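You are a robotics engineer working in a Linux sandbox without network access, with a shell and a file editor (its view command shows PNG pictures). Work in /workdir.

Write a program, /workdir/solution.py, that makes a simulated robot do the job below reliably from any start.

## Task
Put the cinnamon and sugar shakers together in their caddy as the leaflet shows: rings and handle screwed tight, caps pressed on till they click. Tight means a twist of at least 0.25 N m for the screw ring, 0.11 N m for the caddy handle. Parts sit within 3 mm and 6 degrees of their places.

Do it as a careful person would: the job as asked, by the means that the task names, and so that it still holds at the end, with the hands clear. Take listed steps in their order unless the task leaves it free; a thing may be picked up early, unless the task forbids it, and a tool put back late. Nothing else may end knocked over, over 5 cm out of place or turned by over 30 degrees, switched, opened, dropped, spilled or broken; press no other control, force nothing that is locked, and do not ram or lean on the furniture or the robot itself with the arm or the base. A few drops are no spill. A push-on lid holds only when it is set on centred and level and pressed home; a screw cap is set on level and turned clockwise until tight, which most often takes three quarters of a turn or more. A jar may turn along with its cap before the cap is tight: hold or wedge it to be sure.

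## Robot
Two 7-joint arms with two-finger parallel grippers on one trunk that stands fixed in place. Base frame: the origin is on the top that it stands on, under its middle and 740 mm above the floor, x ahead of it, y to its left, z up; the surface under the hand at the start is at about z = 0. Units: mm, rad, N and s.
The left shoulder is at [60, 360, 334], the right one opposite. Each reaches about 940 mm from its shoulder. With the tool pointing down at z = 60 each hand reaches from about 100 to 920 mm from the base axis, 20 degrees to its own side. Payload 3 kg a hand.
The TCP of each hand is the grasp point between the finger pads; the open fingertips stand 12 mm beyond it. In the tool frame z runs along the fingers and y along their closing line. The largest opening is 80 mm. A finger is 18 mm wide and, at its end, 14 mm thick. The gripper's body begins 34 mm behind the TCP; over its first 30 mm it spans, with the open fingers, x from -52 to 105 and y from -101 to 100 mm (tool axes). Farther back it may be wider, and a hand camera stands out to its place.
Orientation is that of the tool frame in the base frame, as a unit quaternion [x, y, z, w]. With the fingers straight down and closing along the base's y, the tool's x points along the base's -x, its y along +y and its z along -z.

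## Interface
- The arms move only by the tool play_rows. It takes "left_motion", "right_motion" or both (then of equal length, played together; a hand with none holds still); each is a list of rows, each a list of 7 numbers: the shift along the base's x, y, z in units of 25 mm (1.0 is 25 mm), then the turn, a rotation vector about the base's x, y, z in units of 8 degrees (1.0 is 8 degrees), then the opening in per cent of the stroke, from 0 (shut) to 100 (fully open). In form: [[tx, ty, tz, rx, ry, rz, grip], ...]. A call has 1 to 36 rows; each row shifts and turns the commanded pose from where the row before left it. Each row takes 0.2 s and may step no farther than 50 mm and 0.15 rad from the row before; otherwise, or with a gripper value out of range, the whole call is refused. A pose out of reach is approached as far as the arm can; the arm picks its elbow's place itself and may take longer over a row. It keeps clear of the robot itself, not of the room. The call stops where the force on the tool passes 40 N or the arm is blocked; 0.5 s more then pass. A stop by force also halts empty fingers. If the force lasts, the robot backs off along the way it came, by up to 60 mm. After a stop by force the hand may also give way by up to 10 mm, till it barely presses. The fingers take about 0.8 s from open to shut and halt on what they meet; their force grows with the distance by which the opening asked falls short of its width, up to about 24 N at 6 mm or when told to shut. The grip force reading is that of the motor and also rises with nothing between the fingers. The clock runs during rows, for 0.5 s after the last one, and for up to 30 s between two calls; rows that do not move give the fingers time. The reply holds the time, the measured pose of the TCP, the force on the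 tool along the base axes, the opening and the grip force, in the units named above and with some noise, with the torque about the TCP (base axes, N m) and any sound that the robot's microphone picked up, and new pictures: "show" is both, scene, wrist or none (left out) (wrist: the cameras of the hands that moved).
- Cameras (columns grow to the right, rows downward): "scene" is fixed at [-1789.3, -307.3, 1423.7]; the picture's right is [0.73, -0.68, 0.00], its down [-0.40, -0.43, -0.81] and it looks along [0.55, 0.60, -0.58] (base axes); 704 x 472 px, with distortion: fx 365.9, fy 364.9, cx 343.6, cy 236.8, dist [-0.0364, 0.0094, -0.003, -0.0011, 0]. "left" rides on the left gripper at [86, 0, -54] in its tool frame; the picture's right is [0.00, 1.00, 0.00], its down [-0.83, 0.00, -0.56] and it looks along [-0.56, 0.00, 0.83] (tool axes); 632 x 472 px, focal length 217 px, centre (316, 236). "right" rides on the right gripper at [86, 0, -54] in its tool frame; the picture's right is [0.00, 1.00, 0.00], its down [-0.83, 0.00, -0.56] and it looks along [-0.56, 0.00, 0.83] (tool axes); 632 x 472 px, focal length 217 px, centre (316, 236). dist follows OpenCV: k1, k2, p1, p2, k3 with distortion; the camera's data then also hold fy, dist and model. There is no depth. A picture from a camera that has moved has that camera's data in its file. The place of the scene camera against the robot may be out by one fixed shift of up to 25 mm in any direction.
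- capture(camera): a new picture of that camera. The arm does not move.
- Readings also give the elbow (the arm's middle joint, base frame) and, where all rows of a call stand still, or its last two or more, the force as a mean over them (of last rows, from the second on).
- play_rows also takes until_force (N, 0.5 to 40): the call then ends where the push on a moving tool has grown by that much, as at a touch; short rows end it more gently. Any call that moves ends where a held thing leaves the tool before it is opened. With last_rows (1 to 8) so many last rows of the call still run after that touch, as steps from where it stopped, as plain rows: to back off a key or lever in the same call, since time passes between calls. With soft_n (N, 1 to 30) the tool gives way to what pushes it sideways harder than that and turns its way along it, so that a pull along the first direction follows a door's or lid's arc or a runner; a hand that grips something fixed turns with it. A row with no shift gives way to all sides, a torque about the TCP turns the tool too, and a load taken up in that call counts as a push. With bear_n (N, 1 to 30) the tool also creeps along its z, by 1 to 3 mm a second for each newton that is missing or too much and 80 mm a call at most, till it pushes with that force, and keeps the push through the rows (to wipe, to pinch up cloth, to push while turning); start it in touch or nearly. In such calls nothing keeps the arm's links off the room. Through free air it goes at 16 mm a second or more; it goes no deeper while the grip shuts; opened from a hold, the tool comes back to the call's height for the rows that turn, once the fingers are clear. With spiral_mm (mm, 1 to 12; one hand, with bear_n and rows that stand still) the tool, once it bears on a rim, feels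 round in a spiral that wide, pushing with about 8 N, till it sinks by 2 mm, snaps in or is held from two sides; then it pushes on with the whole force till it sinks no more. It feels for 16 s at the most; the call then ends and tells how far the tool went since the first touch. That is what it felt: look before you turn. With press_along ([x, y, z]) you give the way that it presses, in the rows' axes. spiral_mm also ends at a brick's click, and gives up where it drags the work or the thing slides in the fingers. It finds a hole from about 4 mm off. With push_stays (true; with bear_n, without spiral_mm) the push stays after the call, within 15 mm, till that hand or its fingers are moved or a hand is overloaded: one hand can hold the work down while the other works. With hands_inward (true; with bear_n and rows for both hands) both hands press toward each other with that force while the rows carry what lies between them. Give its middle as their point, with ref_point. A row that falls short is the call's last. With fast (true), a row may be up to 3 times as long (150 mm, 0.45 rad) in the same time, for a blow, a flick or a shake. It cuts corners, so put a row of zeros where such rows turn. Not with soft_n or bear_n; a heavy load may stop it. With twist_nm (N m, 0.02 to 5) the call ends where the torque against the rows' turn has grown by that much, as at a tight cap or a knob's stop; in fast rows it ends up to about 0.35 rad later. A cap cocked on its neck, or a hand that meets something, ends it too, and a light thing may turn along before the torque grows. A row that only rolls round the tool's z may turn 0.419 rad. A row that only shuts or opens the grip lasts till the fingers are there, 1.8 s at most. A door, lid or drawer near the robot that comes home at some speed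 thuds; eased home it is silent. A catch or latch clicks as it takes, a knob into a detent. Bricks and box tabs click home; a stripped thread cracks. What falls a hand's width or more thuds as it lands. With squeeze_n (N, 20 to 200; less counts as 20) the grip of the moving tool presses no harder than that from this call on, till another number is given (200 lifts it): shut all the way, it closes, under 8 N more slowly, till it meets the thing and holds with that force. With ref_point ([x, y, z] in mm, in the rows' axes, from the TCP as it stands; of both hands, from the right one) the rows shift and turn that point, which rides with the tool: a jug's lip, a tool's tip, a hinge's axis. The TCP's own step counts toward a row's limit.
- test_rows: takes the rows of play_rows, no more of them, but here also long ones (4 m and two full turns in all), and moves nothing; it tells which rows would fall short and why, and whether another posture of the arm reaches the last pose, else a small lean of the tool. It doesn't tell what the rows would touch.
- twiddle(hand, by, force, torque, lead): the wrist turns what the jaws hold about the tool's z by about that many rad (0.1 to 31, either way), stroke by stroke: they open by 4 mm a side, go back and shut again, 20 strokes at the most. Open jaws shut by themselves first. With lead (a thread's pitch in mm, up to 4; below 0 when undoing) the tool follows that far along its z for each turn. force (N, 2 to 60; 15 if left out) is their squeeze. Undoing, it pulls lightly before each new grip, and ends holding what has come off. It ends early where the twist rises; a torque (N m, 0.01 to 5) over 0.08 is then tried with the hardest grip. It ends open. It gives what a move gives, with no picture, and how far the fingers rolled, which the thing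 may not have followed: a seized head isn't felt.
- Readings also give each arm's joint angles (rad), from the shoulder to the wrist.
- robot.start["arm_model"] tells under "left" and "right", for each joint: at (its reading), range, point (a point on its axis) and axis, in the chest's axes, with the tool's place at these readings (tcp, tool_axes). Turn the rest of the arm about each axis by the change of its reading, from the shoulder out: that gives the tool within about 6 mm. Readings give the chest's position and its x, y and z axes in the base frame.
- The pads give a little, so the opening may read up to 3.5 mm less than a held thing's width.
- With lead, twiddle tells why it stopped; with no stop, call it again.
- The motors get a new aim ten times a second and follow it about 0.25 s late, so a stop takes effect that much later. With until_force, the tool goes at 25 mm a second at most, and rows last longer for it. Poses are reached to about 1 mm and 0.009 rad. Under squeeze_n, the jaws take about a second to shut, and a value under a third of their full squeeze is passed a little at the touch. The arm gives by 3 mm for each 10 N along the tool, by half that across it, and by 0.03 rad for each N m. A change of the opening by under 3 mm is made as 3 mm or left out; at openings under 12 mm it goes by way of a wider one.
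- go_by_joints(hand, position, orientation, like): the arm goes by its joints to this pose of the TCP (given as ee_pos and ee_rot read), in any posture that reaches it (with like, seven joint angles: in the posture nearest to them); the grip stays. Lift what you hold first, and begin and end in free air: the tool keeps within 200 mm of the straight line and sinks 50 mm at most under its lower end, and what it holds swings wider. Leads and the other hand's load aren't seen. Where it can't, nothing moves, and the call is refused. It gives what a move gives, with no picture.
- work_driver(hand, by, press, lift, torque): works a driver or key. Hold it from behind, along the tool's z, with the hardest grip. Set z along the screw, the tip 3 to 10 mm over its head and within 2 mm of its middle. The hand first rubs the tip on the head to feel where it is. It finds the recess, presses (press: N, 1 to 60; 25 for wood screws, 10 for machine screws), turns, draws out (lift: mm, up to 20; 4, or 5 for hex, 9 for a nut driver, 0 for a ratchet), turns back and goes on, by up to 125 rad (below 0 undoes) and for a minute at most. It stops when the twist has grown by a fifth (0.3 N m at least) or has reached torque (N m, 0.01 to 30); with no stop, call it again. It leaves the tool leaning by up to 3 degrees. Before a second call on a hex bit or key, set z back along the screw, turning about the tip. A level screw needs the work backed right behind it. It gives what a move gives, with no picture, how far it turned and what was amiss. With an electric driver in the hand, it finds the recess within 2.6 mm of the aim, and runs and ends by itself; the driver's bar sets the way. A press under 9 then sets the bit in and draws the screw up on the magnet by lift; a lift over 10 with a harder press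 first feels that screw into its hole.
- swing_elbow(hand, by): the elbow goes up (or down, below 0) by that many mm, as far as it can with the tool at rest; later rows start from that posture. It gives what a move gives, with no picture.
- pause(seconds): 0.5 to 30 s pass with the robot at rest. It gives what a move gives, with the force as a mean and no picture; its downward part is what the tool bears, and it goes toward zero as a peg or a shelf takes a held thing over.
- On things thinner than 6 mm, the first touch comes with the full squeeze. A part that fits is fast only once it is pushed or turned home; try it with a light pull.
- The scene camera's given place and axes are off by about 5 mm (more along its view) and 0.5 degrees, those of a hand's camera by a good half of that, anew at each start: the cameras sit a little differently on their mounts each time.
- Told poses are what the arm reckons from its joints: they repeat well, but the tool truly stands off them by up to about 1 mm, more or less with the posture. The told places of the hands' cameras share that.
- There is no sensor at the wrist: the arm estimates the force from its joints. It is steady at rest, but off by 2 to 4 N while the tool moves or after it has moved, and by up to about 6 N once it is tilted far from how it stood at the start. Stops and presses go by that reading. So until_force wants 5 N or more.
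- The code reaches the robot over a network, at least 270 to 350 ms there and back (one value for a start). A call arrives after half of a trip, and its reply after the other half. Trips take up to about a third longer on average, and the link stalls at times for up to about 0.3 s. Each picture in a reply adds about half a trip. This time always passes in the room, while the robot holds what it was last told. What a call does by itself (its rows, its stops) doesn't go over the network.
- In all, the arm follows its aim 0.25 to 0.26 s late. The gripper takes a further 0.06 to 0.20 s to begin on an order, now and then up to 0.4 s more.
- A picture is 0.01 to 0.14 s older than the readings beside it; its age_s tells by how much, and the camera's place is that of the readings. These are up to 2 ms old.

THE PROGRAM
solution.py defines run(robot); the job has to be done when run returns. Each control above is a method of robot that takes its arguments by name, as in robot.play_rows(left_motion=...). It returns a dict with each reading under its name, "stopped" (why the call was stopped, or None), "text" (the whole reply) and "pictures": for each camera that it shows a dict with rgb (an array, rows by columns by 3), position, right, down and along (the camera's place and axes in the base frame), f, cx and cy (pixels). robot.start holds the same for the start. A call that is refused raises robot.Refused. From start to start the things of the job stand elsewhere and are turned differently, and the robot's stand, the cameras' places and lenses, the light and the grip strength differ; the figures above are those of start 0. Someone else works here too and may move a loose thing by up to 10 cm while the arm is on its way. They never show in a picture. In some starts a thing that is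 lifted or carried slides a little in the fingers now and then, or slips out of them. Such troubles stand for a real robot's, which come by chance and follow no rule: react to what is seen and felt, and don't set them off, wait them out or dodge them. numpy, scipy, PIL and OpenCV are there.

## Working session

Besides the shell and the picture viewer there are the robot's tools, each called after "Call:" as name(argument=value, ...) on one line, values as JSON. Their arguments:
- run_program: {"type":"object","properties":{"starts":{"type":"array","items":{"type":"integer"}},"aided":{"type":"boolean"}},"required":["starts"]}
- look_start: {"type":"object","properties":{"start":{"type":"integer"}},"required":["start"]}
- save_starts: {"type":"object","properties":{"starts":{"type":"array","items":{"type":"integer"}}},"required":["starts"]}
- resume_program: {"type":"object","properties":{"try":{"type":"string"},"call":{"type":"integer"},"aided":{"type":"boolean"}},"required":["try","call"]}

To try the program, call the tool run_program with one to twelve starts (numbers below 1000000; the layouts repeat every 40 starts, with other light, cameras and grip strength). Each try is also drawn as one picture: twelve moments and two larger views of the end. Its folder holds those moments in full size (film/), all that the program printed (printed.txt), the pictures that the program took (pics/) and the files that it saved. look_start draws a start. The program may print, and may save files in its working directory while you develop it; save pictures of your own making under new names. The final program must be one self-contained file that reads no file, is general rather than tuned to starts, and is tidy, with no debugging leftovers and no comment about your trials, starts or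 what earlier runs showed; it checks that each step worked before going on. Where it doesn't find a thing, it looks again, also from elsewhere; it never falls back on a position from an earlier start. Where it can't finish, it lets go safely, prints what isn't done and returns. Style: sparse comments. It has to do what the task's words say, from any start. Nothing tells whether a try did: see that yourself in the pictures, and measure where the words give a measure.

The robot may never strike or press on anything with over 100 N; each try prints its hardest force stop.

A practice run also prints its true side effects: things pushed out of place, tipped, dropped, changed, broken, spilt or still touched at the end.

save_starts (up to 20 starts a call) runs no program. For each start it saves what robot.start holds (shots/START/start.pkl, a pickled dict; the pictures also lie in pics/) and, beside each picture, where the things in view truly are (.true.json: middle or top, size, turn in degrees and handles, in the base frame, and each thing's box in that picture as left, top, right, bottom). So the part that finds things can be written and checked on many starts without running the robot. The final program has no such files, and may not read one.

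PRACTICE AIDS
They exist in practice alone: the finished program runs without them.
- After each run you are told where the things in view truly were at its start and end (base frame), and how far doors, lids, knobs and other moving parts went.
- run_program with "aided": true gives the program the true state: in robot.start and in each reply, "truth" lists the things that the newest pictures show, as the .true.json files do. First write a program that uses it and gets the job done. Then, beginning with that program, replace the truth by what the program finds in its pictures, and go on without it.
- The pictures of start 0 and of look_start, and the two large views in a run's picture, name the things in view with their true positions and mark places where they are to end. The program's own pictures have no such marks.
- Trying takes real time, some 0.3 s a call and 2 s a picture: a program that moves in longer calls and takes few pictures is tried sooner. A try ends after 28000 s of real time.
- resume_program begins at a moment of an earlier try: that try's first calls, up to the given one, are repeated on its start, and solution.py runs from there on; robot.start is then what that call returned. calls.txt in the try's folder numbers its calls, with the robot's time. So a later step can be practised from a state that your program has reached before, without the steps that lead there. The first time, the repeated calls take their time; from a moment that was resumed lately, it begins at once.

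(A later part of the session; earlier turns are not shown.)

```bash
cd /workdir && ./mk.sh final && python3 dev/lint.py; awk 'length>120' solution.py; grep -n "log(\|open(\|pickle\|truth\|/workdir" solution.py; wc -l solution.py; sed -n '/^# -* seeing/,/^# -* moving a hand/p' solution.py | head -5; sed '/^ *log(/d' src/b_eye.py
```

```text
locate unused local {'score'}
467:        return cv2.GaussianBlur(np.log(np.float32(self.rgb) + 14), (0, 0), .6)
783:        share = np.clip((np.log(265) - red) / .3, .02, 1)
2207 solution.py
# ---------------------------------------------------------------- seeing

FAINT_EDGE = .06
SURE = .42



# ---------------------------------------------------------------- seeing

FAINT_EDGE = .06
SURE = .42


def lookup(field, pixels):
    """The field's values at the pixels, and zero outside it."""
    count = pixels.size // 2
    block = np.zeros((count // 512 + 1, 512, 2), np.float32)
    block.reshape(-1, 2)[:count] = pixels.reshape(-1, 2)
    values = cv2.remap(field, block, None, cv2.INTER_LINEAR, borderMode=cv2.BORDER_CONSTANT)
    return values.reshape(-1, *field.shape[2:])[:count].reshape(pixels.shape[:-1] + field.shape[2:])


def slopes(image):
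    return [cv2.Scharr(image, cv2.CV_32F, *order, scale=1 / 32) for order in ((1, 0), (0, 1))]


def edge_field(gx, gy):
    """The cosine and sine of twice each edge's direction, fading where the edge is faint."""
    xx, xy, yy = (gx * gx).sum(2), (gx * gy).sum(2), (gy * gy).sum(2)
    return np.dstack([xx - yy, 2 * xy]) / (xx + yy + FAINT_EDGE ** 2)[..., None]


def doubled(normals):
    return np.stack([normals[..., 0] ** 2 - normals[..., 1] ** 2, 2 * normals[..., 0] * normals[..., 1]], -1)


class View:
    """A picture of a hand's camera, with its mount's error taken out."""

    def __init__(self, picture, hand):
        self.hand = hand
        self.told = np.array(picture["position"], float)
        self.axes = np.array([picture[axis] for axis in ("right", "down", "along")], float)
        self.focus, self.centre = picture["f"], np.array([picture["cx"], picture["cy"]]) - .5
        self.rgb, self.blur = picture["rgb"], 0.
        self.clear = np.zeros(self.rgb.shape[:2], np.uint8)
        self.clear[3:-3, 3:-3] = 1
        palm = np.mgrid[-30:24:2j, -110:110:2j, -34:-33].reshape(3, -1).T
        self.clear[int(self.project(hand.tcp + palm @ hand.tool.T)[:, 1].min()) - 3:] = 0
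        for finger in finger_points(hand.opening):
            self.blank(hand.tcp + finger @ hand.tool.T)

    def blank(self, points):
        hull = cv2.convexHull(np.int32(self.project(points).round()))
        cv2.fillConvexPoly(self.clear, hull, 0)
        cv2.polylines(self.clear, [hull], True, 0, 9)

    def without(self, bodies):
        """A copy that leaves out these sets of points and all between them."""
        view = copy(self)
        view.clear = self.clear.copy()
        for points in bodies:
            view.blank(points)
        return view

    @property
    @lru_cache(5)
    def image(self):
        return cv2.GaussianBlur(np.log(np.float32(self.rgb) + 14), (0, 0), .6)

    @property
    @lru_cache(4)
    def slopes(self):
        return slopes(self.image)

    @property
    @lru_cache(4)
    def field(self):
        field = edge_field(*self.slopes) * self.clear[..., None]
        return cv2.GaussianBlur(field, (0, 0), self.blur) if self.blur else field

    @property
    def position(self):
        return self.told + self.hand.mount[:3] @ self.axes

    def project(self, points):
        local = (points - self.position) @ self.axes.T
        local = local + np.cross(local, self.hand.mount[3:])
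        return self.centre + self.focus * local[..., :2] / np.maximum(local[..., 2:], 1.)

    def shows(self, points):
        return lookup(self.clear, self.project(points)) > 0

    def trace(self, thing, others):
        """The thing's edges that show here: points in its own frame, and their normals in the picture."""
        points, tangents = thing.edges(self.position)
        world = thing.pos + points @ thing.frame.T
        keep = self.shows(world)
        for other in {thing, *others}:
            if keep.any():
                keep[keep] = ~other.hides(world[keep], self.position)
        along = self.project(world + tangents @ thing.frame.T)[keep] - self.project(world)[keep]
        return points[keep], along[:, ::-1] * [1, -1] / np.maximum(norm(along, axis=1, keepdims=True), 1e-6)

    def agreement(self, points, normals):
        """How well the picture's edges run through each of the points, from -1 to 1."""
        return (lookup(self.field, self.project(points)) * doubled(normals)).sum(-1)

    def match(self, points, normals, reach):
        """Where along each normal the nearest good edge lies, and how good it is."""
        offsets = np.arange(-reach - .5, reach + .6, .5)
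        pixels = self.project(points)[:, None] + offsets[:, None] * normals[:, None]
        gx, gy = (lookup(slope, pixels) for slope in self.slopes)
        nx, ny = normals.T[..., None, None]
        across, along = norm(gx * nx + gy * ny, axis=-1), norm(gy * nx - gx * ny, axis=-1)
        before, middle, after = across[:, :-2], across[:, 1:-1], across[:, 2:]
        worth = ((across ** 2 - along ** 2) / (across ** 2 + along ** 2 + FAINT_EDGE ** 2))[:, 1:-1]
        worth = np.maximum(worth, 0) * (middle >= before) * (middle > after)
        best = np.arange(len(points)), (worth * np.exp(-(offsets[1:-1] / reach) ** 2)).argmax(1)
        fine = (after - before)[best] / np.maximum((2 * middle - before - after)[best], 1e-6) / 4
        return (pixels[:, 1:-1][best] * normals).sum(1) + np.clip(fine, -.25, .25), worth[best]


def adjust(views, things, others, place, start, spread, reaches=(2.5, 1.5, 1.5)):
    """Fit the things' edges to the views by the numbers that place() applies; returns them."""
    values = start = np.array(start, float)
    for reach in reaches:
        place(values)
        pairs = []
        for view in views:
            for thing in things:
                points, normals = view.trace(thing, others)
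                if len(points) > 5:
                    target, worth = view.match(thing.pos + points @ thing.frame.T, normals, reach)
                    pairs.append((view, thing, points, normals, target, worth))
        if not pairs:
            break

        def misses(trial):
            place(trial)
            return np.concatenate([(view.project(thing.pos + points @ thing.frame.T) * normals).sum(1) - target
                                   for view, thing, points, normals, target, _ in pairs])

        miss, worth = misses(values), np.concatenate([pair[-1] for pair in pairs])
        jacobian = np.stack([(misses(values + step) - miss) / .01 for step in .01 * np.diag(spread)], 1)
        change = np.zeros(len(values))
        for _ in range(6):
            weight = worth / (1 + ((miss + jacobian @ change) / (.3 * reach)) ** 2) / 3
            change = -np.linalg.solve(jacobian.T * weight @ jacobian + np.eye(len(values)),
                                      jacobian.T * weight @ miss + (values - start) / spread)
        values = values + change * spread
    place(values)
    return values


def likeness(view, thing, others):
    """How well the view bears the thing out, and on how many points."""
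    points, normals = view.trace(thing, others)
    if len(points) < 8:
        return 0., 0
    world = thing.pos + points @ thing.frame.T
    target, worth = view.match(world, normals, 1.5)
    return np.mean(worth * np.exp(-((view.project(world) * normals).sum(1) - target) ** 2 / 2)), len(points)


def appraise(views, things, others):
    """The mean likeness in the views that show them, with a doubt against things seen only a little."""
    total, weight = 0., 10.
    for view in views:
        for thing in things:
            score, count = likeness(view, thing, others)
            share = count / (norm(view.position - thing.pos) / 300) ** 2
            total, weight = total + score * share, weight + share
    return total / weight


def nearest(views, point, count):
    """The closest views that show the point."""
    return sorted((view for view in views if view.shows(point)), key=lambda view: norm(view.position - point))[:count]


def mover(things):
    """A function that shifts things that stand together, and turns them about the first, from where they are now."""
    pivot, origins = things[0].middle, [(thing.pos, thing.yaw) for thing in things]

    def place(values):
        turn = spin(UP, values[2])
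        for thing, (pos, yaw) in zip(things, origins):
            thing.pos, thing.yaw = pivot + turn @ (pos - pivot) + [*values[:2], 0], yaw + values[2]

    return place


def locate(views, things, others, radius, turns=(0.,), room=None, step=1.5):
    """Shift things that stand together to where the views show them best, up to the radius away."""
    place = mover(things)
    ticks = np.linspace(-radius, radius, 2 * min(45, round(radius / step)) + 1).round(3)
    shifts = np.stack(np.meshgrid(ticks, ticks, 0), -1).reshape(-1, 3)
    if room:
        shifts = shifts[(room.gap(things[0].middle + shifts, room.things.values()) > 5) | ~shifts.any(1)]
    scores = np.zeros((len(turns), len(shifts)))
    for score, turn in zip(scores, turns):
        place([0, 0, turn])
        count = 30
        for view, thing in product(views, things):
            points, normals = view.trace(thing, others)
            score += np.concatenate([view.agreement(thing.pos + points @ thing.frame.T + some[:, None], normals).sum(1)
                                     for some in np.array_split(shifts, len(shifts) // 1300 + 1)])
            count += len(points)
        score /= count ** .7
    turn, shift = np.unravel_index(scores.argmax(), scores.shape)
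    adjust(views, things, others, place, [*shifts[shift, :2], turns[turn]], np.array([2, 2, .04]))


def pinpoint(view, things, others, radius=9.):
    """Put things that stand together where the view shows them; False if it does not show them near there."""
    place = mover(things)
    turns = rad(np.arange(-24, 25, 3)) if things[0].kind.block or things[0].lying else (0.,)
    locate([view], things, others, radius, turns)
    score = appraise([view], things, others)
    if score < SURE:
        place([0, 0, 0])
    return score >= SURE


def measure_load(view, hand):
    """Correct by the view how far the part has slid in the jaws."""
    load, part = hand.load, hand.load.part
    foot = load.foot

    def place(values):
        load.foot = foot + values[0] * np.cross((0, 1, 0), load.axis) + values[1] * load.axis
        part.pos = hand.tcp + hand.tool @ load.foot

    def score(values):
        place(values)
        return likeness(view, part, [])[0] - .08 * abs(values[0]) - min(.1, .02 * abs(values[1]))

    trials = np.mgrid[-1:1.1:.5, -part.kind.sag - 9:1.1:.5].reshape(2, -1).T
    values = adjust([view], [part], [], place, max(trials, key=score), np.array([.3, .5]))
    if likeness(view, part, [])[0] < SURE:
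        place(np.zeros(2))


def measure_swing(view, hand):
    """The angle by which the handle has swung between the pads; 0 unless the view plainly shows one."""
    def support(angle):
        tool = hand.tool @ spin((0., 1., 0.), angle)
        rod = Thing("rod", ROD, hand.tcp + tool @ hand.load.foot, *yaw_and_pitch(tool @ hand.load.axis))
        score, count = likeness(view, rod, [])
        return (score - .3) * count + 6 * (abs(angle) < rad(3.2))

    angle = max(rad(np.arange(-40, 40.1, .5)), key=support)
    return angle if abs(angle) > rad(3.2) else 0.


def hoop(radius):
    """What the edge field of a circle looks like on the chart."""
    x, y = np.mgrid[-16:17, -16:17] * Room.CELL
    band = np.maximum(0, 1 - np.abs(np.hypot(x, y) - radius) / Room.CELL)
    return np.float32(doubled(heading(np.arctan2(x, y))) * band[..., None] / band.sum())


def votes(views, circles, window=np.s_[:, :]):
    """For each place on the table, how well the views show these circles (radius, z) over it."""
    total, weight = 0., 1e-3
    for view in views:
        for radius, z in circles:
            points = Room.CHART[window] + z * UP
            pixels = view.project(points)
            clear = np.float32(lookup(view.clear, pixels))
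            field = edge_field(*slopes(lookup(view.image, pixels))) * clear[..., None]
            score = sum(cv2.filter2D(field[..., i], -1, hoop(radius)[..., i]) for i in (0, 1))
            steep = np.clip(1.4 - norm((points - view.position)[..., :2], axis=-1) / (view.position[2] - z + 100), 0, 1)
            total = total + cv2.dilate(score, np.ones((3, 3))) * steep
            weight = weight + cv2.blur(clear, (17, 17)) * steep
    return total / (weight + .15 * len(circles))


def best_of(angles, chart_at):
    """For each cell, the highest value that the chart takes at any of the angles, and that angle."""
    best, which = -np.inf, 0.
    for angle in angles:
        chart = chart_at(angle)
        best, which = np.maximum(best, chart), np.where(chart > best, angle, which)
    return best, which


def peaks(chart, count, apart=16):
    """The cells of the chart's highest peaks."""
    chart, cells = chart.copy(), []
    for _ in range(count):
        row, column = np.unravel_index(chart.argmax(), chart.shape)
        cells.append((row, column))
        cv2.circle(chart, (int(column), int(row)), int(apart / Room.CELL), -1., -1)
    return cells


CIRCLES = {JAR: ((22.6, 82),), SIEVE: ((24, 8), (17.6, 22)), RING: ((27.8, 15), (19.4, 15)), CAP: ((22, 16),),
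           HOLDER: ((10, 30), (14, 143)), CADDY: ((WELL_RADIUS, 26),)}


def candidates(views, kind, count, around=None):
    """Things of the kind at the likeliest places on the table, or within a hand's reach of a point."""
    window = np.s_[:, :] if around is None else Room.window(around, 260)
    singles, places = np.float32(votes(views, CIRCLES[kind], window)), Room.CHART[window]
    cells = np.dstack(np.indices(singles.shape)[::-1])

    def pairs(yaw):
        apart = heading(yaw)[1::-1] * WELL_OFFSET / Room.CELL
        return np.minimum(lookup(singles, cells + apart), lookup(singles, cells - apart))

    chart, yaws = best_of(rad(np.arange(0, 180, 3)), pairs) if kind is CADDY else (singles, np.zeros(singles.shape))
    return [Thing("", kind, places[cell].copy(), yaws[cell]) for cell in peaks(chart, count)]


def with_handle(things):
    """The things, and the handle that stands in the holder among them."""
    return [*things] + [Thing("handle", HANDLE, thing.pos + HANDLE_STOWED * UP, on=thing)
                        for thing in things if thing.kind is HOLDER]


def identify(views, kinds, known=(), around=None):
    """The best matches on the table for a list of kinds, clear of each other and of the known things."""
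    options = []
    for kind in dict.fromkeys(kinds):
        for thing in candidates(views, kind, 3 if kind.block else 7, around):
            group, close = with_handle([thing]), nearest(views, thing.pos + 20 * UP, 4)
            turns = {CADDY: rad([0, -3, 3]), HOLDER: rad(np.arange(0, 90, 5))}.get(kind, (0.,))
            locate(close, group, [*known, *group], 4.5, turns)
            options.append((appraise(close, group, [*known, *group]), thing))
    found, wanted = [], list(kinds)
    for score, thing in sorted(options, key=first_item, reverse=True):
        taken = [row for other in (*known, *found) for row in other.prisms()]
        footprint = thing.pos + thing.outline() * [1, 1, 0]
        if score > SURE and thing.kind in wanted and prism_gap(footprint, taken).min() > -3:
            found.append(thing)
            wanted.remove(thing.kind)
    return found


def seek(view, thing, room, around, rests):
    """The best-supported way in which the thing may stand or lie near a point, or None."""
    known = [other for other in room.things.values() if other.base is not thing]
    view = view.without(room.sheets + [other.pos + other.outline() for other in known])
    options = [] if thing.kind is HANDLE else identify([view], [thing.kind], known, around)
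    trials = [match.reversed() for match in options if 180 in thing.kind.rests]
    rough = copy(view)
    rough.blur = 1.2
    for pitch in rests:
        tiles = []
        for x, y, yaw in product((-100, 0, 100), (-100, 0, 100), range(0, 360, 30) if pitch < 180 else [0]):
            tiles.append(Thing(thing.name, thing.kind, around, rad(yaw)).laid(around + [x, y, 0], rad(pitch)))
            turns = rad(np.arange(-12, 13, 4 if thing.kind is HANDLE else 12))
            locate([rough], tiles[-1:], [], 51., turns if pitch < 180 else (0.,), room, step=3.)
        for trial in sorted(tiles, key=lambda trial: -appraise([view], [trial], []))[:3]:
            trials += [trial, trial.reversed()]
    for trial in trials:
        locate([view], [trial], [], 9., rad(np.arange(-8, 9, 2)) if trial.lying else (0.,))
    options += trials
    ranked = []
    for option in options:
        score, count = likeness(view, option, [])
        if score > SURE + .05 and count > 30 and room.gap(option.middle, room.things.values()) > 5:
            ranked.append(((score - SURE) * count, option))
    return max(ranked, key=first_item, default=(0, None))[1]


def colours(views, points, things):
    """The colour, as logarithms, at each of the points in each view that shows nearly all of them."""
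    for view in views:
        shown = view.shows(points)
        for thing in things:
            shown &= ~thing.hides(points, view.position)
        if shown.mean() > .8:
            yield view, lookup(view.image, view.project(points))


def warmth(views, thing, things):
    """How much redder than blue its top is; a view in which it glares counts for little."""
    top = thing.pos + circle(9, thing.kind.height)
    total, weight = .005, .01
    for _, colour in colours(nearest(views, thing.pos, 10), top, set(things) - {thing}):
        red, _, blue = np.median(colour, axis=0)
        share = np.clip((np.log(265) - red) / .3, .02, 1)
        total, weight = total + share * (red - blue), weight + share
    return total / weight


def bare_table(views, things):
    """For each place on the chart, the share of the views that show bare wood there."""
    samples = []
    for view in views:
        view = view.without(thing.pos + thing.outline() for thing in things)
        pixels = view.project(Room.CHART)
        red, green, blue = np.moveaxis(lookup(view.image, pixels), -1, 0)
        weight = lookup(view.clear, pixels) * (300 / norm(Room.CHART - view.position, axis=-1)) ** 3
        samples.append((view.hand, np.float16(np.dstack([red - green, green - blue])), np.float16(weight)))
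    near = prism_gap(Room.CHART, [row for thing in things for row in thing.prisms()]) < 50
    total, weights = np.full(Room.SHAPE, .01), np.full(Room.SHAPE, .02)
    for hand, tint, weight in samples:
        wood = np.median(np.vstack([t[near & (w > .2)] for h, t, w in samples if h is hand]).astype(float), axis=0)
        total += weight * (norm(tint - wood, axis=-1) < .45 * norm(wood))
        weights += weight
    return total / weights


def find_wall(views):
    """The x at which the table ends in the dark wall."""
    points, falls = np.mgrid[560:900:2., -700:620:12., 0:1].T[0], 0
    for view in views:
        light = np.where(view.shows(points), lookup(view.image, view.project(points)).mean(2), np.nan)
        falls = falls + np.nansum(np.clip(light[:, :-4] - light[:, 4:], -1, 1), axis=0)
    return points[0, 2 + falls.argmax(), 0]


def find_leaflets(bare):
    """Foot and yaw of each leaflet: a long straight border at the back with wood before it and paper behind."""
    border = np.minimum(np.roll(2 * bare - 1, 2, axis=0), np.roll(1 - 2 * bare, -2, axis=0))
    border = np.pad(np.float32(border), ((0, 0), (100, 0)))
    x, y = np.mgrid[-45:46, -110:111] * Room.CELL

    def lines(yaw):
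        line = (np.abs(x * np.cos(yaw) + y * np.sin(yaw)) < 4) & (np.abs(y * np.cos(yaw) - x * np.sin(yaw)) < 210)
        return cv2.filter2D(border, -1, np.float32(line / line.sum()), borderType=cv2.BORDER_CONSTANT)

    best, yaws = best_of(rad(np.arange(-20, 21)), lines)
    best = best * (np.abs(Room.CHART[:, :1, 0] - 470) < 140)
    return [(Room.CORNER + Room.CELL * np.array([row, column - 100, 0]), yaws[row, column])
            for row, column in peaks(best, 2, 400) if best[row, column] > .08]


def label_side(views, caddy, things):
    """Positive if the pale sugar label lies toward the caddy's +x, negative if not, small if it is not seen."""
    evidence = 0.
    for side in (1, -1):
        strip = np.mgrid[-8:70:4, -38.5:-38, 10:18:3].reshape(3, -1).T
        points = caddy.pos + strip * [side, side, 1] @ caddy.frame.T
        for view, colour in colours(views, points, things):
            way = view.position - points.mean(0)
            facing = -side * caddy.frame[:, 1] @ way * 300 / norm(way) ** 2
            paler = np.median(colour[strip[:, 0] > 22, 2]) - np.median(colour[strip[:, 0] < 10, 2])
            if facing > .2:
                evidence += side * facing * np.clip(4 * paler - 1, -1, 1)
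    return evidence


def calibrate(views, hands, things):
    """Find how the cameras sit on their mounts, together with the places of the things."""
    def place(values):
        for hand, mount in zip(hands, values[:12].reshape(2, 6)):
            hand.mount = mount
        for thing, (x, y, yaw) in zip(things, values[12:].reshape(-1, 3)):
            thing.pos, thing.yaw = np.array([x, y, thing.pos[2]]), yaw

    start = np.r_[np.zeros(12), np.ravel([[*thing.pos[:2], thing.yaw] for thing in things])]
    spread = np.r_[np.tile([3, 3, 4, .006, .006, .006], 2), np.tile([6, 6, .06], len(things))]
    adjust(views, things, things, place, start, spread, (6, 4, 3, 2, 1.5, 1.5))
```

```bash
cd /workdir && cp solution.py dev/solution_final_072.py && md5sum solution.py
```

```text
41239d6cdc2964e5030aa8938696d74a  solution.py
```

Call:
run_program(starts=[407,408,409,410,411,412,413,414,415,416,417,418])

```text
start 407: the program ran to its end; ended at 1015 s after 457 calls; force stops 0; side effects: none; picture: runs/072_start407/film.png
truly, at the start (base frame, mm): shaker caddy middle [359.0, 146.0, 19.0], turned 174.0 degrees; gold sieve middle [225.0, -19.0, 12.0], turned 161.0 degrees; sugar shaker middle [455.0, 245.0, 41.0], turned -15.0 degrees; silver sieve middle [417.0, -66.0, 12.0], turned -75.0 degrees; screw ring middle [99.0, -85.0, 7.0], turned -1.0 degrees; brown cap middle [150.0, -185.0, 8.0], turned -99.0 degrees; screw ring middle [316.0, -107.0, 7.0], turned -107.0 degrees; white cap middle [210.0, 243.0, 8.0], turned -22.0 degrees; caddy handle middle [414.0, 329.0, 77.0], turned 60.0 degrees; leaflet middle [575.0, -21.0, 133.0], turned -92.0 degrees; handle holder middle [414.0, 329.0, 15.0], turned -120.0 degrees
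truly, at the end (base frame, mm): shaker caddy middle [342.0, 59.0, 19.0], turned -141.0 degrees; cinnamon shaker middle [376.0, 87.0, 49.0], turned -53.0 degrees; sugar shaker middle [307.0, 31.0, 49.0], turned 150.0 degrees; silver sieve middle [307.0, 31.0, 95.0], turned 122.0 degrees; screw ring middle [376.0, 87.0, 86.0], turned 2.0 degrees; brown cap middle [377.0, 87.0, 103.0], turned -122.0 degrees; screw ring middle [307.0, 31.0, 86.0], turned -104.0 degrees; white cap middle [307.0, 31.0, 103.0], turned -146.0 degrees; caddy handle middle [342.0, 59.0, 98.0], turned 51.0 degrees; leaflet middle [623.0, -730.0, 133.0], turned -90.0 degrees
The shakers stand assembled in their caddy.

start 408: the program ran to its end; ended at 1154 s after 533 calls; force stops 0; side effects: none; picture: runs/072_start408/film.png
truly, at the start (base frame, mm): shaker caddy middle [225.0, -120.0, 19.0], turned 173.0 degrees; cinnamon shaker middle [412.0, -135.0, 41.0], turned 136.0 degrees; gold sieve middle [302.0, 163.0, 12.0], turned 42.0 degrees; sugar shaker middle [259.0, 18.0, 41.0], turned 107.0 degrees; silver sieve middle [395.0, -277.0, 12.0], turned -111.0 degrees; screw ring middle [425.0, 14.0, 7.0], turned 107.0 degrees; brown cap middle [229.0, -302.0, 8.0], turned 2.0 degrees; white cap middle [384.0, 120.0, 8.0], turned 135.0 degrees; leaflet middle [597.0, 62.0, 133.0], turned -87.0 degrees; candied cherry middle [373.0, -496.0, 14.0], turned 20.0 degrees; candied cherry middle [317.0, -499.0, 14.0], turned -1.0 degrees; candied orange middle [261.0, -497.0, 12.0], turned 18.0 degrees; fruit dish middle [317.0, -530.0, 6.0], turned -90.0 degrees; candied orange middle [374.0, -563.0, 12.0], turned -15.0 degrees; candied pumpkin strip middle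 [319.0, -562.0, 11.0], turned 9.0 degrees; candied fig middle [257.0, -561.0, 18.0], turned -15.0 degrees
truly, at the end (base frame, mm): shaker caddy middle [321.0, -99.0, 19.0], turned -131.0 degrees; cinnamon shaker middle [350.0, -67.0, 49.0], turned -45.0 degrees; sugar shaker middle [292.0, -133.0, 49.0], turned -120.0 degrees; screw ring middle [292.0, -133.0, 86.0], turned 38.0 degrees; brown cap middle [350.0, -67.0, 103.0], turned -20.0 degrees; screw ring middle [350.0, -67.0, 86.0], turned -148.0 degrees; white cap middle [292.0, -133.0, 103.0], turned 95.0 degrees; caddy handle middle [321.0, -99.0, 98.0], turned 145.0 degrees; leaflet middle [623.0, -780.0, 133.0], turned -90.0 degrees
Trying again with the caddy: the jaws missed the caddy and stand 0 mm apart
The shakers stand assembled in their caddy.

start 409: the program ran to its end; ended at 1090 s after 501 calls; force stops 0; side effects: none; picture: runs/072_start409/film.png
truly, at the start (base frame, mm): shaker caddy middle [213.0, -22.0, 19.0], turned 16.0 degrees; gold sieve middle [59.0, 210.0, 12.0], turned 153.0 degrees; sugar shaker middle [373.0, 171.0, 41.0], turned -81.0 degrees; silver sieve middle [224.0, -218.0, 12.0], turned 157.0 degrees; screw ring middle [328.0, -167.0, 7.0], turned -62.0 degrees; brown cap middle [355.0, -68.0, 8.0], turned -160.0 degrees; screw ring middle [401.0, 369.0, 7.0], turned 63.0 degrees; white cap middle [244.0, 170.0, 8.0], turned -77.0 degrees; caddy handle middle [379.0, 255.0, 77.0], turned 92.0 degrees; leaflet middle [578.0, 101.0, 133.0], turned -91.0 degrees; handle holder middle [379.0, 255.0, 15.0], turned -88.0 degrees
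truly, at the end (base frame, mm): shaker caddy middle [319.0, 38.0, 19.0], turned 59.0 degrees; cinnamon shaker middle [296.0, -1.0, 49.0], turned 163.0 degrees; sugar shaker middle [341.0, 76.0, 49.0], turned 93.0 degrees; silver sieve middle [340.0, 76.0, 95.0], turned 168.0 degrees; screw ring middle [341.0, 76.0, 86.0], turned -51.0 degrees; brown cap middle [296.0, -1.0, 103.0], turned -176.0 degrees; screw ring middle [296.0, -1.0, 86.0], turned 1.0 degrees; white cap middle [340.0, 76.0, 103.0], turned -90.0 degrees; caddy handle middle [319.0, 38.0, 98.0], turned 82.0 degrees; leaflet middle [623.0, -780.0, 133.0], turned -90.0 degrees
The shakers stand assembled in their caddy.

start 410: the program ran to its end; ended at 1312 s after 560 calls; force stops 0; side effects: none; picture: runs/072_start410/film.png
truly, at the start (base frame, mm): shaker caddy middle [238.0, -55.0, 19.0], turned -13.0 degrees; cinnamon shaker middle [373.0, -289.0, 41.0], turned 109.0 degrees; gold sieve middle [289.0, 269.0, 12.0], turned -155.0 degrees; sugar shaker middle [245.0, 60.0, 41.0], turned -79.0 degrees; silver sieve middle [275.0, 187.0, 12.0], turned -141.0 degrees; screw ring middle [221.0, -196.0, 7.0], turned -102.0 degrees; brown cap middle [93.0, -156.0, 8.0], turned 67.0 degrees; white cap middle [75.0, 214.0, 8.0], turned 1.0 degrees; caddy handle middle [193.0, 274.0, 77.0], turned 127.0 degrees; leaflet middle [466.0, 85.0, 133.0], turned -85.0 degrees; handle holder middle [193.0, 274.0, 15.0], turned -53.0 degrees
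truly, at the end (base frame, mm): shaker caddy middle [317.0, -136.0, 19.0], turned 94.0 degrees; cinnamon shaker middle [320.0, -181.0, 49.0], turned -29.0 degrees; sugar shaker middle [315.0, -93.0, 49.0], turned 41.0 degrees; screw ring middle [320.0, -181.0, 86.0], turned -164.0 degrees; brown cap middle [320.0, -181.0, 103.0], turned 39.0 degrees; screw ring middle [315.0, -93.0, 86.0], turned 146.0 degrees; white cap middle [315.0, -92.0, 103.0], turned 69.0 degrees; caddy handle middle [317.0, -136.0, 98.0], turned 95.0 degrees; leaflet middle [523.0, -780.0, 133.0], turned -90.0 degrees
Trying again with the sugar shaker: it slipped out of the fingers
The shakers stand assembled in their caddy.

start 411: the program ran to its end; ended at 1257 s after 567 calls; force stops 0; side effects: none; picture: runs/072_start411/film.png
truly, at the start (base frame, mm): shaker caddy middle [366.0, 191.0, 19.0], turned -24.0 degrees; cinnamon shaker middle [374.0, -31.0, 41.0], turned -76.0 degrees; gold sieve middle [349.0, 471.0, 12.0], turned -118.0 degrees; sugar shaker middle [323.0, 728.0, 41.0], turned 139.0 degrees; silver sieve middle [80.0, 100.0, 12.0], turned -170.0 degrees; screw ring middle [152.0, 234.0, 7.0], turned -163.0 degrees; brown cap middle [410.0, 322.0, 8.0], turned 71.0 degrees; screw ring middle [203.0, 384.0, 7.0], turned 103.0 degrees; white cap middle [301.0, 299.0, 8.0], turned 177.0 degrees; caddy handle middle [165.0, 593.0, 77.0], turned 86.0 degrees; handle holder middle [165.0, 593.0, 15.0], turned -94.0 degrees; leaflet middle [591.0, 338.0, 133.0], turned -88.0 degrees; candied cherry middle [373.0, -196.0, 14.0], turned 20.0 degrees
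truly, at the end (base frame, mm): shaker caddy middle [399.0, 121.0, 19.0], turned -81.0 degrees; cinnamon shaker middle [393.0, 165.0, 49.0], turned 120.0 degrees; sugar shaker middle [407.0, 78.0, 49.0], turned -144.0 degrees; screw ring middle [393.0, 165.0, 86.0], turned -65.0 degrees; brown cap middle [393.0, 165.0, 103.0], turned 59.0 degrees; screw ring middle [407.0, 78.0, 86.0], turned 49.0 degrees; white cap middle [407.0, 78.0, 103.0], turned 142.0 degrees; caddy handle middle [399.0, 121.0, 98.0], turned -34.0 degrees; candied orange middle [318.0, -764.0, 12.0], turned 21.0 degrees; paper crown middle [302.0, -875.0, 20.0], turned -90.0 degrees; fruit dish middle [317.0, -730.0, 6.0], turned -90.0 degrees
Trying again with the silver sieve: it slipped out of the fingers
Trying again: the white cap has not clicked
The shakers stand assembled in their caddy.

start 412: the program ran to its end; ended at 1088 s after 479 calls; force stops 0; side effects: none; picture: runs/072_start412/film.png
truly, at the start (base frame, mm): shaker caddy middle [159.0, 4.0, 19.0], turned 177.0 degrees; cinnamon shaker middle [272.0, -332.0, 41.0], turned -150.0 degrees; gold sieve middle [225.0, -191.0, 12.0], turned -1.0 degrees; sugar shaker middle [318.0, 48.0, 41.0], turned -124.0 degrees; silver sieve middle [113.0, -199.0, 12.0], turned -9.0 degrees; brown cap middle [258.0, -454.0, 8.0], turned -134.0 degrees; screw ring middle [71.0, 120.0, 7.0], turned 30.0 degrees; white cap middle [217.0, -108.0, 8.0], turned -56.0 degrees; caddy handle middle [252.0, 198.0, 77.0], turned 91.0 degrees; leaflet middle [560.0, -135.0, 133.0], turned -88.0 degrees; candied cherry middle [323.0, -645.0, 14.0], turned 20.0 degrees; candied cherry middle [267.0, -648.0, 14.0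], turned -1.0 degrees; candied orange middle [324.0, -713.0, 12.0], turned -15.0 degrees; fruit dish middle [267.0, -680.0, 6.0], turned -90.0 degrees; candied pumpkin strip middle [269.0, -712.0, 11.0], turned 9.0 degrees
truly, at the end (base frame, mm): shaker caddy middle [341.0, -104.0, 19.0], turned -109.0 degrees; cinnamon shaker middle [356.0, -61.0, 49.0], turned -6.0 degrees; sugar shaker middle [326.0, -146.0, 49.0], turned 33.0 degrees; screw ring middle [326.0, -146.0, 86.0], turned 135.0 degrees; brown cap middle [357.0, -61.0, 103.0], turned -71.0 degrees; screw ring middle [356.0, -61.0, 86.0], turned 34.0 degrees; white cap middle [326.0, -147.0, 103.0], turned -55.0 degrees; caddy handle middle [341.0, -104.0, 98.0], turned 53.0 degrees; leaflet middle [573.0, -930.0, 133.0], turned -90.0 degrees; candied orange middle [324.0, -713.0, 12.0], turned -15.0 degrees; candied cherry middle [323.0, -645.0, 14.0], turned 20.0 degrees; candied pumpkin strip middle [269.0, -712.0, 11.0], turned 9.0 degrees
The shakers stand assembled in their caddy.

start 413: the program ran to its end; ended at 994 s after 461 calls; force stops 0; side effects: none; picture: runs/072_start413/film.png
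truly, at the start (base frame, mm): shaker caddy middle [207.0, 68.0, 19.0], turned 105.0 degrees; cinnamon shaker middle [320.0, -171.0, 41.0], turned -81.0 degrees; sugar shaker middle [484.0, 199.0, 41.0], turned 62.0 degrees; brown cap middle [405.0, -236.0, 8.0], turned -112.0 degrees; screw ring middle [418.0, 101.0, 7.0], turned -53.0 degrees; white cap middle [403.0, 209.0, 8.0], turned 160.0 degrees; caddy handle middle [322.0, 150.0, 77.0], turned 124.0 degrees; handle holder middle [322.0, 150.0, 15.0], turned -56.0 degrees; leaflet middle [590.0, -102.0, 133.0], turned -96.0 degrees; candied cherry middle [373.0, -545.0, 14.0], turned 20.0 degrees; candied cherry middle [317.0, -548.0, 14.0], turned -1.0 degrees
truly, at the end (base frame, mm): shaker caddy middle [400.0, -61.0, 19.0], turned 90.0 degrees; cinnamon shaker middle [401.0, -105.0, 49.0], turned 82.0 degrees; sugar shaker middle [401.0, -17.0, 49.0], turned -159.0 degrees; silver sieve middle [400.0, -17.0, 95.0], turned -82.0 degrees; screw ring middle [401.0, -17.0, 86.0], turned -56.0 degrees; brown cap middle [401.0, -106.0, 103.0], turned -116.0 degrees; screw ring middle [401.0, -105.0, 86.0], turned -99.0 degrees; white cap middle [400.0, -17.0, 103.0], turned 137.0 degrees; caddy handle middle [400.0, -61.0, 98.0], turned 93.0 degrees; leaflet middle [623.0, -830.0, 133.0], turned -90.0 degrees; candied orange middle [374.0, -613.0, 12.0], turned -15.0 degrees
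The shakers stand assembled in their caddy.

start 414: the program ran to its end; ended at 1038 s after 483 calls; force stops 0; side effects: none; picture: runs/072_start414/film.png
truly, at the start (base frame, mm): shaker caddy middle [269.0, 0.0, 19.0], turned -93.0 degrees; cinnamon shaker middle [206.0, -238.0, 41.0], turned 175.0 degrees; gold sieve middle [78.0, 212.0, 12.0], turned -74.0 degrees; sugar shaker middle [290.0, 187.0, 41.0], turned 27.0 degrees; silver sieve middle [166.0, -32.0, 12.0], turned -146.0 degrees; screw ring middle [305.0, -171.0, 7.0], turned -70.0 degrees; brown cap middle [392.0, -173.0, 8.0], turned -179.0 degrees; screw ring middle [395.0, 37.0, 7.0], turned -122.0 degrees; white cap middle [424.0, 139.0, 8.0], turned -95.0 degrees; caddy handle middle [322.0, 355.0, 77.0], turned 95.0 degrees; leaflet middle [606.0, 26.0, 133.0], turned -92.0 degrees; handle holder middle [322.0, 355.0, 15.0], turned -85.0 degrees; candied cherry middle [373.0, -496.0, 14.0], turned 20.0 degrees; candied cherry middle [317.0, -499.0, 14.0], turned -1.0 degrees
truly, at the end (base frame, mm): shaker caddy middle [341.0, -34.0, 19.0], turned -61.0 degrees; cinnamon shaker middle [320.0, 5.0, 49.0], turned 155.0 degrees; sugar shaker middle [363.0, -73.0, 49.0], turned 178.0 degrees; screw ring middle [320.0, 5.0, 86.0], turned -32.0 degrees; brown cap middle [320.0, 5.0, 103.0], turned -171.0 degrees; screw ring middle [363.0, -73.0, 86.0], turned -126.0 degrees; white cap middle [363.0, -73.0, 103.0], turned -118.0 degrees; caddy handle middle [341.0, -34.0, 98.0], turned 50.0 degrees; leaflet middle [623.0, -780.0, 133.0], turned -90.0 degrees
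Trying again with the brown cap: the jaws missed the brown cap and stand 0 mm apart
The shakers stand assembled in their caddy.

start 415: the program ran to its end; ended at 1039 s after 464 calls; force stops 0; side effects: none; picture: runs/072_start415/film.png
truly, at the start (base frame, mm): shaker caddy middle [280.0, -103.0, 19.0], turned -100.0 degrees; cinnamon shaker middle [178.0, -22.0, 41.0], turned -98.0 degrees; gold sieve middle [397.0, 180.0, 12.0], turned 117.0 degrees; sugar shaker middle [354.0, 46.0, 41.0], turned 18.0 degrees; silver sieve middle [263.0, -284.0, 12.0], turned 121.0 degrees; screw ring middle [441.0, -136.0, 7.0], turned -85.0 degrees; brown cap middle [127.0, -109.0, 8.0], turned 137.0 degrees; screw ring middle [262.0, 95.0, 7.0], turned 52.0 degrees; white cap middle [180.0, 239.0, 8.0], turned -36.0 degrees; caddy handle middle [283.0, 201.0, 77.0], turned 72.0 degrees; leaflet middle [603.0, -106.0, 133.0], turned -89.0 degrees; handle holder middle [283.0, 201.0, 15.0], turned -108.0 degrees; candied cherry middle [373.0, -595.0, 14.0], turned 20.0 degrees; candied cherry middle [317.0, -598.0, 14.0], turned -1.0 degrees; candied orange middle [374.0, -663.0, 12.0], turned -15.0 degrees; fruit dish middle [317.0, -630.0, 6.0], turned -90.0 degrees
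truly, at the end (base frame, mm): shaker caddy middle [360.0, -102.0, 19.0], turned -103.0 degrees; cinnamon shaker middle [370.0, -58.0, 49.0], turned 102.0 degrees; sugar shaker middle [350.0, -145.0, 49.0], turned 179.0 degrees; silver sieve middle [351.0, -145.0, 95.0], turned -6.0 degrees; screw ring middle [370.0, -58.0, 86.0], turned -121.0 degrees; brown cap middle [371.0, -59.0, 103.0], turned 145.0 degrees; screw ring middle [350.0, -145.0, 86.0], turned 12.0 degrees; white cap middle [351.0, -145.0, 103.0], turned -12.0 degrees; caddy handle middle [360.0, -102.0, 98.0], turned 37.0 degrees; leaflet middle [623.0, -880.0, 133.0], turned -90.0 degrees; candied orange middle [374.0, -663.0, 12.0], turned -15.0 degrees; candied pumpkin strip middle [319.0, -662.0, 11.0], turned 9.0 degrees; candied cherry middle [373.0, -595.0, 14.0], turned 20.0 degrees
The shakers stand assembled in their caddy.

start 416: the program ran to its end; ended at 1173 s after 527 calls; force stops 0; side effects: none; picture: runs/072_start416/film.png
truly, at the start (base frame, mm): shaker caddy middle [360.0, -409.0, 19.0], turned -80.0 degrees; cinnamon shaker middle [239.0, -44.0, 41.0], turned 8.0 degrees; gold sieve middle [382.0, 49.0, 12.0], turned 149.0 degrees; silver sieve middle [191.0, -276.0, 12.0], turned 48.0 degrees; screw ring middle [131.0, -453.0, 7.0], turned 80.0 degrees; brown cap middle [396.0, -38.0, 8.0], turned 15.0 degrees; screw ring middle [228.0, 81.0, 7.0], turned 153.0 degrees; white cap middle [293.0, -138.0, 8.0], turned -64.0 degrees; caddy handle middle [316.0, 218.0, 77.0], turned 125.0 degrees; leaflet middle [578.0, -95.0, 133.0], turned -86.0 degrees; candied cherry middle [373.0, -595.0, 14.0], turned 20.0 degrees; candied cherry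 middle [317.0, -598.0, 14.0], turned -1.0 degrees; candied orange middle [374.0, -663.0, 12.0], turned -15.0 degrees; fruit dish middle [317.0, -630.0, 6.0], turned -90.0 degrees; candied pumpkin strip middle [319.0, -662.0, 11.0], turned 9.0 degrees; candied orange middle [261.0, -597.0, 12.0], turned 18.0 degrees
truly, at the end (base frame, mm): shaker caddy middle [379.0, -180.0, 19.0], turned -98.0 degrees; cinnamon shaker middle [385.0, -137.0, 49.0], turned -161.0 degrees; sugar shaker middle [373.0, -223.0, 49.0], turned 169.0 degrees; silver sieve middle [374.0, -223.0, 95.0], turned -155.0 degrees; screw ring middle [385.0, -137.0, 86.0], turned -145.0 degrees; brown cap middle [385.0, -137.0, 103.0], turned 9.0 degrees; screw ring middle [373.0, -223.0, 86.0], turned 137.0 degrees; white cap middle [374.0, -223.0, 103.0], turned -38.0 degrees; caddy handle middle [379.0, -180.0, 98.0], turned 76.0 degrees; leaflet middle [623.0, -880.0, 133.0], turned -90.0 degrees; candied orange middle [374.0, -663.0, 12.0], turned -15.0 degrees; candied pumpkin strip middle [319.0, -662.0, 11.0], turned 9.0 degrees; candied cherry middle [373.0, -595.0, 14.0], turned 20.0 degrees
The shakers stand assembled in their caddy.

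start 417: the program ran to its end; ended at 1136 s after 505 calls; force stops 0; side effects: none; picture: runs/072_start417/film.png
truly, at the start (base frame, mm): shaker caddy middle [198.0, -135.0, 19.0], turned 21.0 degrees; cinnamon shaker middle [286.0, 75.0, 41.0], turned -8.0 degrees; sugar shaker middle [347.0, 344.0, 41.0], turned -102.0 degrees; silver sieve middle [199.0, 26.0, 12.0], turned -179.0 degrees; screw ring middle [360.0, -87.0, 7.0], turned 96.0 degrees; brown cap middle [365.0, -166.0, 8.0], turned 172.0 degrees; screw ring middle [21.0, 160.0, 7.0], turned 7.0 degrees; white cap middle [108.0, 194.0, 8.0], turned 81.0 degrees; caddy handle middle [207.0, 375.0, 77.0], turned 81.0 degrees; leaflet middle [529.0, -56.0, 133.0], turned -93.0 degrees; candied cherry middle [323.0, -445.0, 14.0], turned 20.0 degrees; candied cherry middle [267.0, -448.0, 14.0], turned -1.0 degrees; candied orange middle [324.0, -513.0, 12.0], turned -15.0 degrees
truly, at the end (base frame, mm): shaker caddy middle [340.0, 40.0, 19.0], turned 98.0 degrees; cinnamon shaker middle [347.0, -5.0, 49.0], turned 93.0 degrees; sugar shaker middle [335.0, 84.0, 49.0], turned 138.0 degrees; screw ring middle [335.0, 84.0, 86.0], turned 94.0 degrees; brown cap middle [347.0, -5.0, 103.0], turned 179.0 degrees; screw ring middle [347.0, -5.0, 86.0], turned 1.0 degrees; white cap middle [334.0, 83.0, 103.0], turned 142.0 degrees; caddy handle middle [340.0, 40.0, 98.0], turned 27.0 degrees; leaflet middle [573.0, -730.0, 133.0], turned -90.0 degrees
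Trying again with the cinnamon shaker: it slipped out of the fingers
The shakers stand assembled in their caddy.

start 418: the program ran to its end; ended at 1163 s after 522 calls; force stops 0; side effects: none; picture: runs/072_start418/film.png
truly, at the start (base frame, mm): shaker caddy middle [306.0, 86.0, 19.0], turned -118.0 degrees; cinnamon shaker middle [310.0, -140.0, 41.0], turned -86.0 degrees; gold sieve middle [237.0, -56.0, 12.0], turned -32.0 degrees; sugar shaker middle [225.0, 396.0, 41.0], turned 165.0 degrees; silver sieve middle [100.0, -166.0, 12.0], turned -93.0 degrees; screw ring middle [180.0, 73.0, 7.0], turned -52.0 degrees; screw ring middle [148.0, 199.0, 7.0], turned 115.0 degrees; white cap middle [339.0, 431.0, 8.0], turned -105.0 degrees; caddy handle middle [344.0, 298.0, 77.0], turned 127.0 degrees; leaflet middle [539.0, 163.0, 133.0], turned -96.0 degrees; handle holder middle [344.0, 298.0, 15.0], turned -53.0 degrees; candied orange middle [374.0, -463.0, 12.0], turned -15.0 degrees; fruit dish middle [317.0, -430.0, 6.0], turned -90.0 degrees; candied pumpkin strip middle [319.0, -462.0, 11.0], turned 9.0 degrees; candied orange middle [261.0, -397.0, 12.0], turned 18.0 degrees
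truly, at the end (base frame, mm): shaker caddy middle [420.0, -161.0, 19.0], turned -115.0 degrees; cinnamon shaker middle [440.0, -121.0, 49.0], turned -179.0 degrees; sugar shaker middle [403.0, -201.0, 49.0], turned -123.0 degrees; screw ring middle [403.0, -201.0, 86.0], turned -175.0 degrees; brown cap middle [440.0, -121.0, 103.0], turned -63.0 degrees; screw ring middle [440.0, -121.0, 86.0], turned 167.0 degrees; white cap middle [403.0, -201.0, 103.0], turned 149.0 degrees; leaflet middle [623.0, -680.0, 133.0], turned -90.0 degrees
Trying again with the cinnamon shaker: it slipped out of the fingers
The shakers stand assembled in their caddy.
```

```bash
cd /workdir && ls runs/072_start411/ && ls runs/072_start411/pics | tail -22 | tr '\n' ' ' && cat > dev/last.py <<'E'
import sys,glob,cv2,numpy as np
ims=[]
for d in sorted(glob.glob(f'/workdir/runs/{sys.argv[1]}_*')):
    f=sorted([p for p in glob.glob(d+'/pics/*') if p.endswith(('.png','.jpg'))])[-1]
    im=cv2.imread(f)[130:410,150:480].copy(); cv2.putText(im,d[-3:],(4,20),0,.7,(0,255,255),2); ims.append(im)
while len(ims)%4: ims.append(0*ims[0])
cv2.imwrite('/workdir/pics/last.png',np.vstack([np.hstack(ims[i:i+4]) for i in range(0,len(ims),4)]))
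E
python3 dev/last.py 072; sed -n 470,515p runs/072_start411/calls.txt | cut -c1-170
```

```text
calls.txt
film
film.png
pics
printed.txt
solution.py
501_right.json 501_right.png 508_right.json 508_right.png 513_right.json 513_right.png 523_right.json 523_right.png 530_right.json 530_right.png 539_right.json 539_right.png 548_left.json 548_left.png 555_left.json 555_left.png 593_left.json 593_left.png 598_left.json 598_left.png 621_left.json 621_left.png 470 983.1 s play_rows
471 983.5 s capture
472 984.9 s play_rows
473 986.6 s play_rows
474 988.0 s play_rows
475 989.6 s go_by_joints
476 990.1 s test_rows
477 991.8 s play_rows
478 992.2 s capture
479 994.3 s play_rows
480 996.0 s play_rows
481 998.4 s play_rows
482 1000.1 s play_rows
483 1001.5 s play_rows
484 1002.7 s play_rows
485 1004.6 s play_rows
486 1006.2 s play_rows
487 1006.7 s capture
488 1009.3 s play_rows
489 1012.0 s go_by_joints
490 1014.7 s go_by_joints
491 1016.6 s go_by_joints
492 1017.0 s test_rows
493 1019.7 s play_rows
494 1020.0 s test_rows
495 1020.4 s capture
496 1021.7 s play_rows
497 1024.7 s play_rows
498 1026.1 s play_rows
499 1028.0 s play_rows
500 1033.2 s play_rows
501 1038.6 s play_rows
502 1039.0 s capture
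503 1041.1 s play_rows
504 1047.2 s play_rows
505 1048.8 s play_rows
506 1051.2 s play_rows
507 1052.9 s play_rows
508 1055.2 s play_rows
509 1056.6 s play_rows
510 1058.9 s play_rows
511 1060.6 s play_rows
512 1062.8 s play_rows
513 1065.3 s play_rows
514 1066.9 s play_rows
515 1068.3 s play_rows
```

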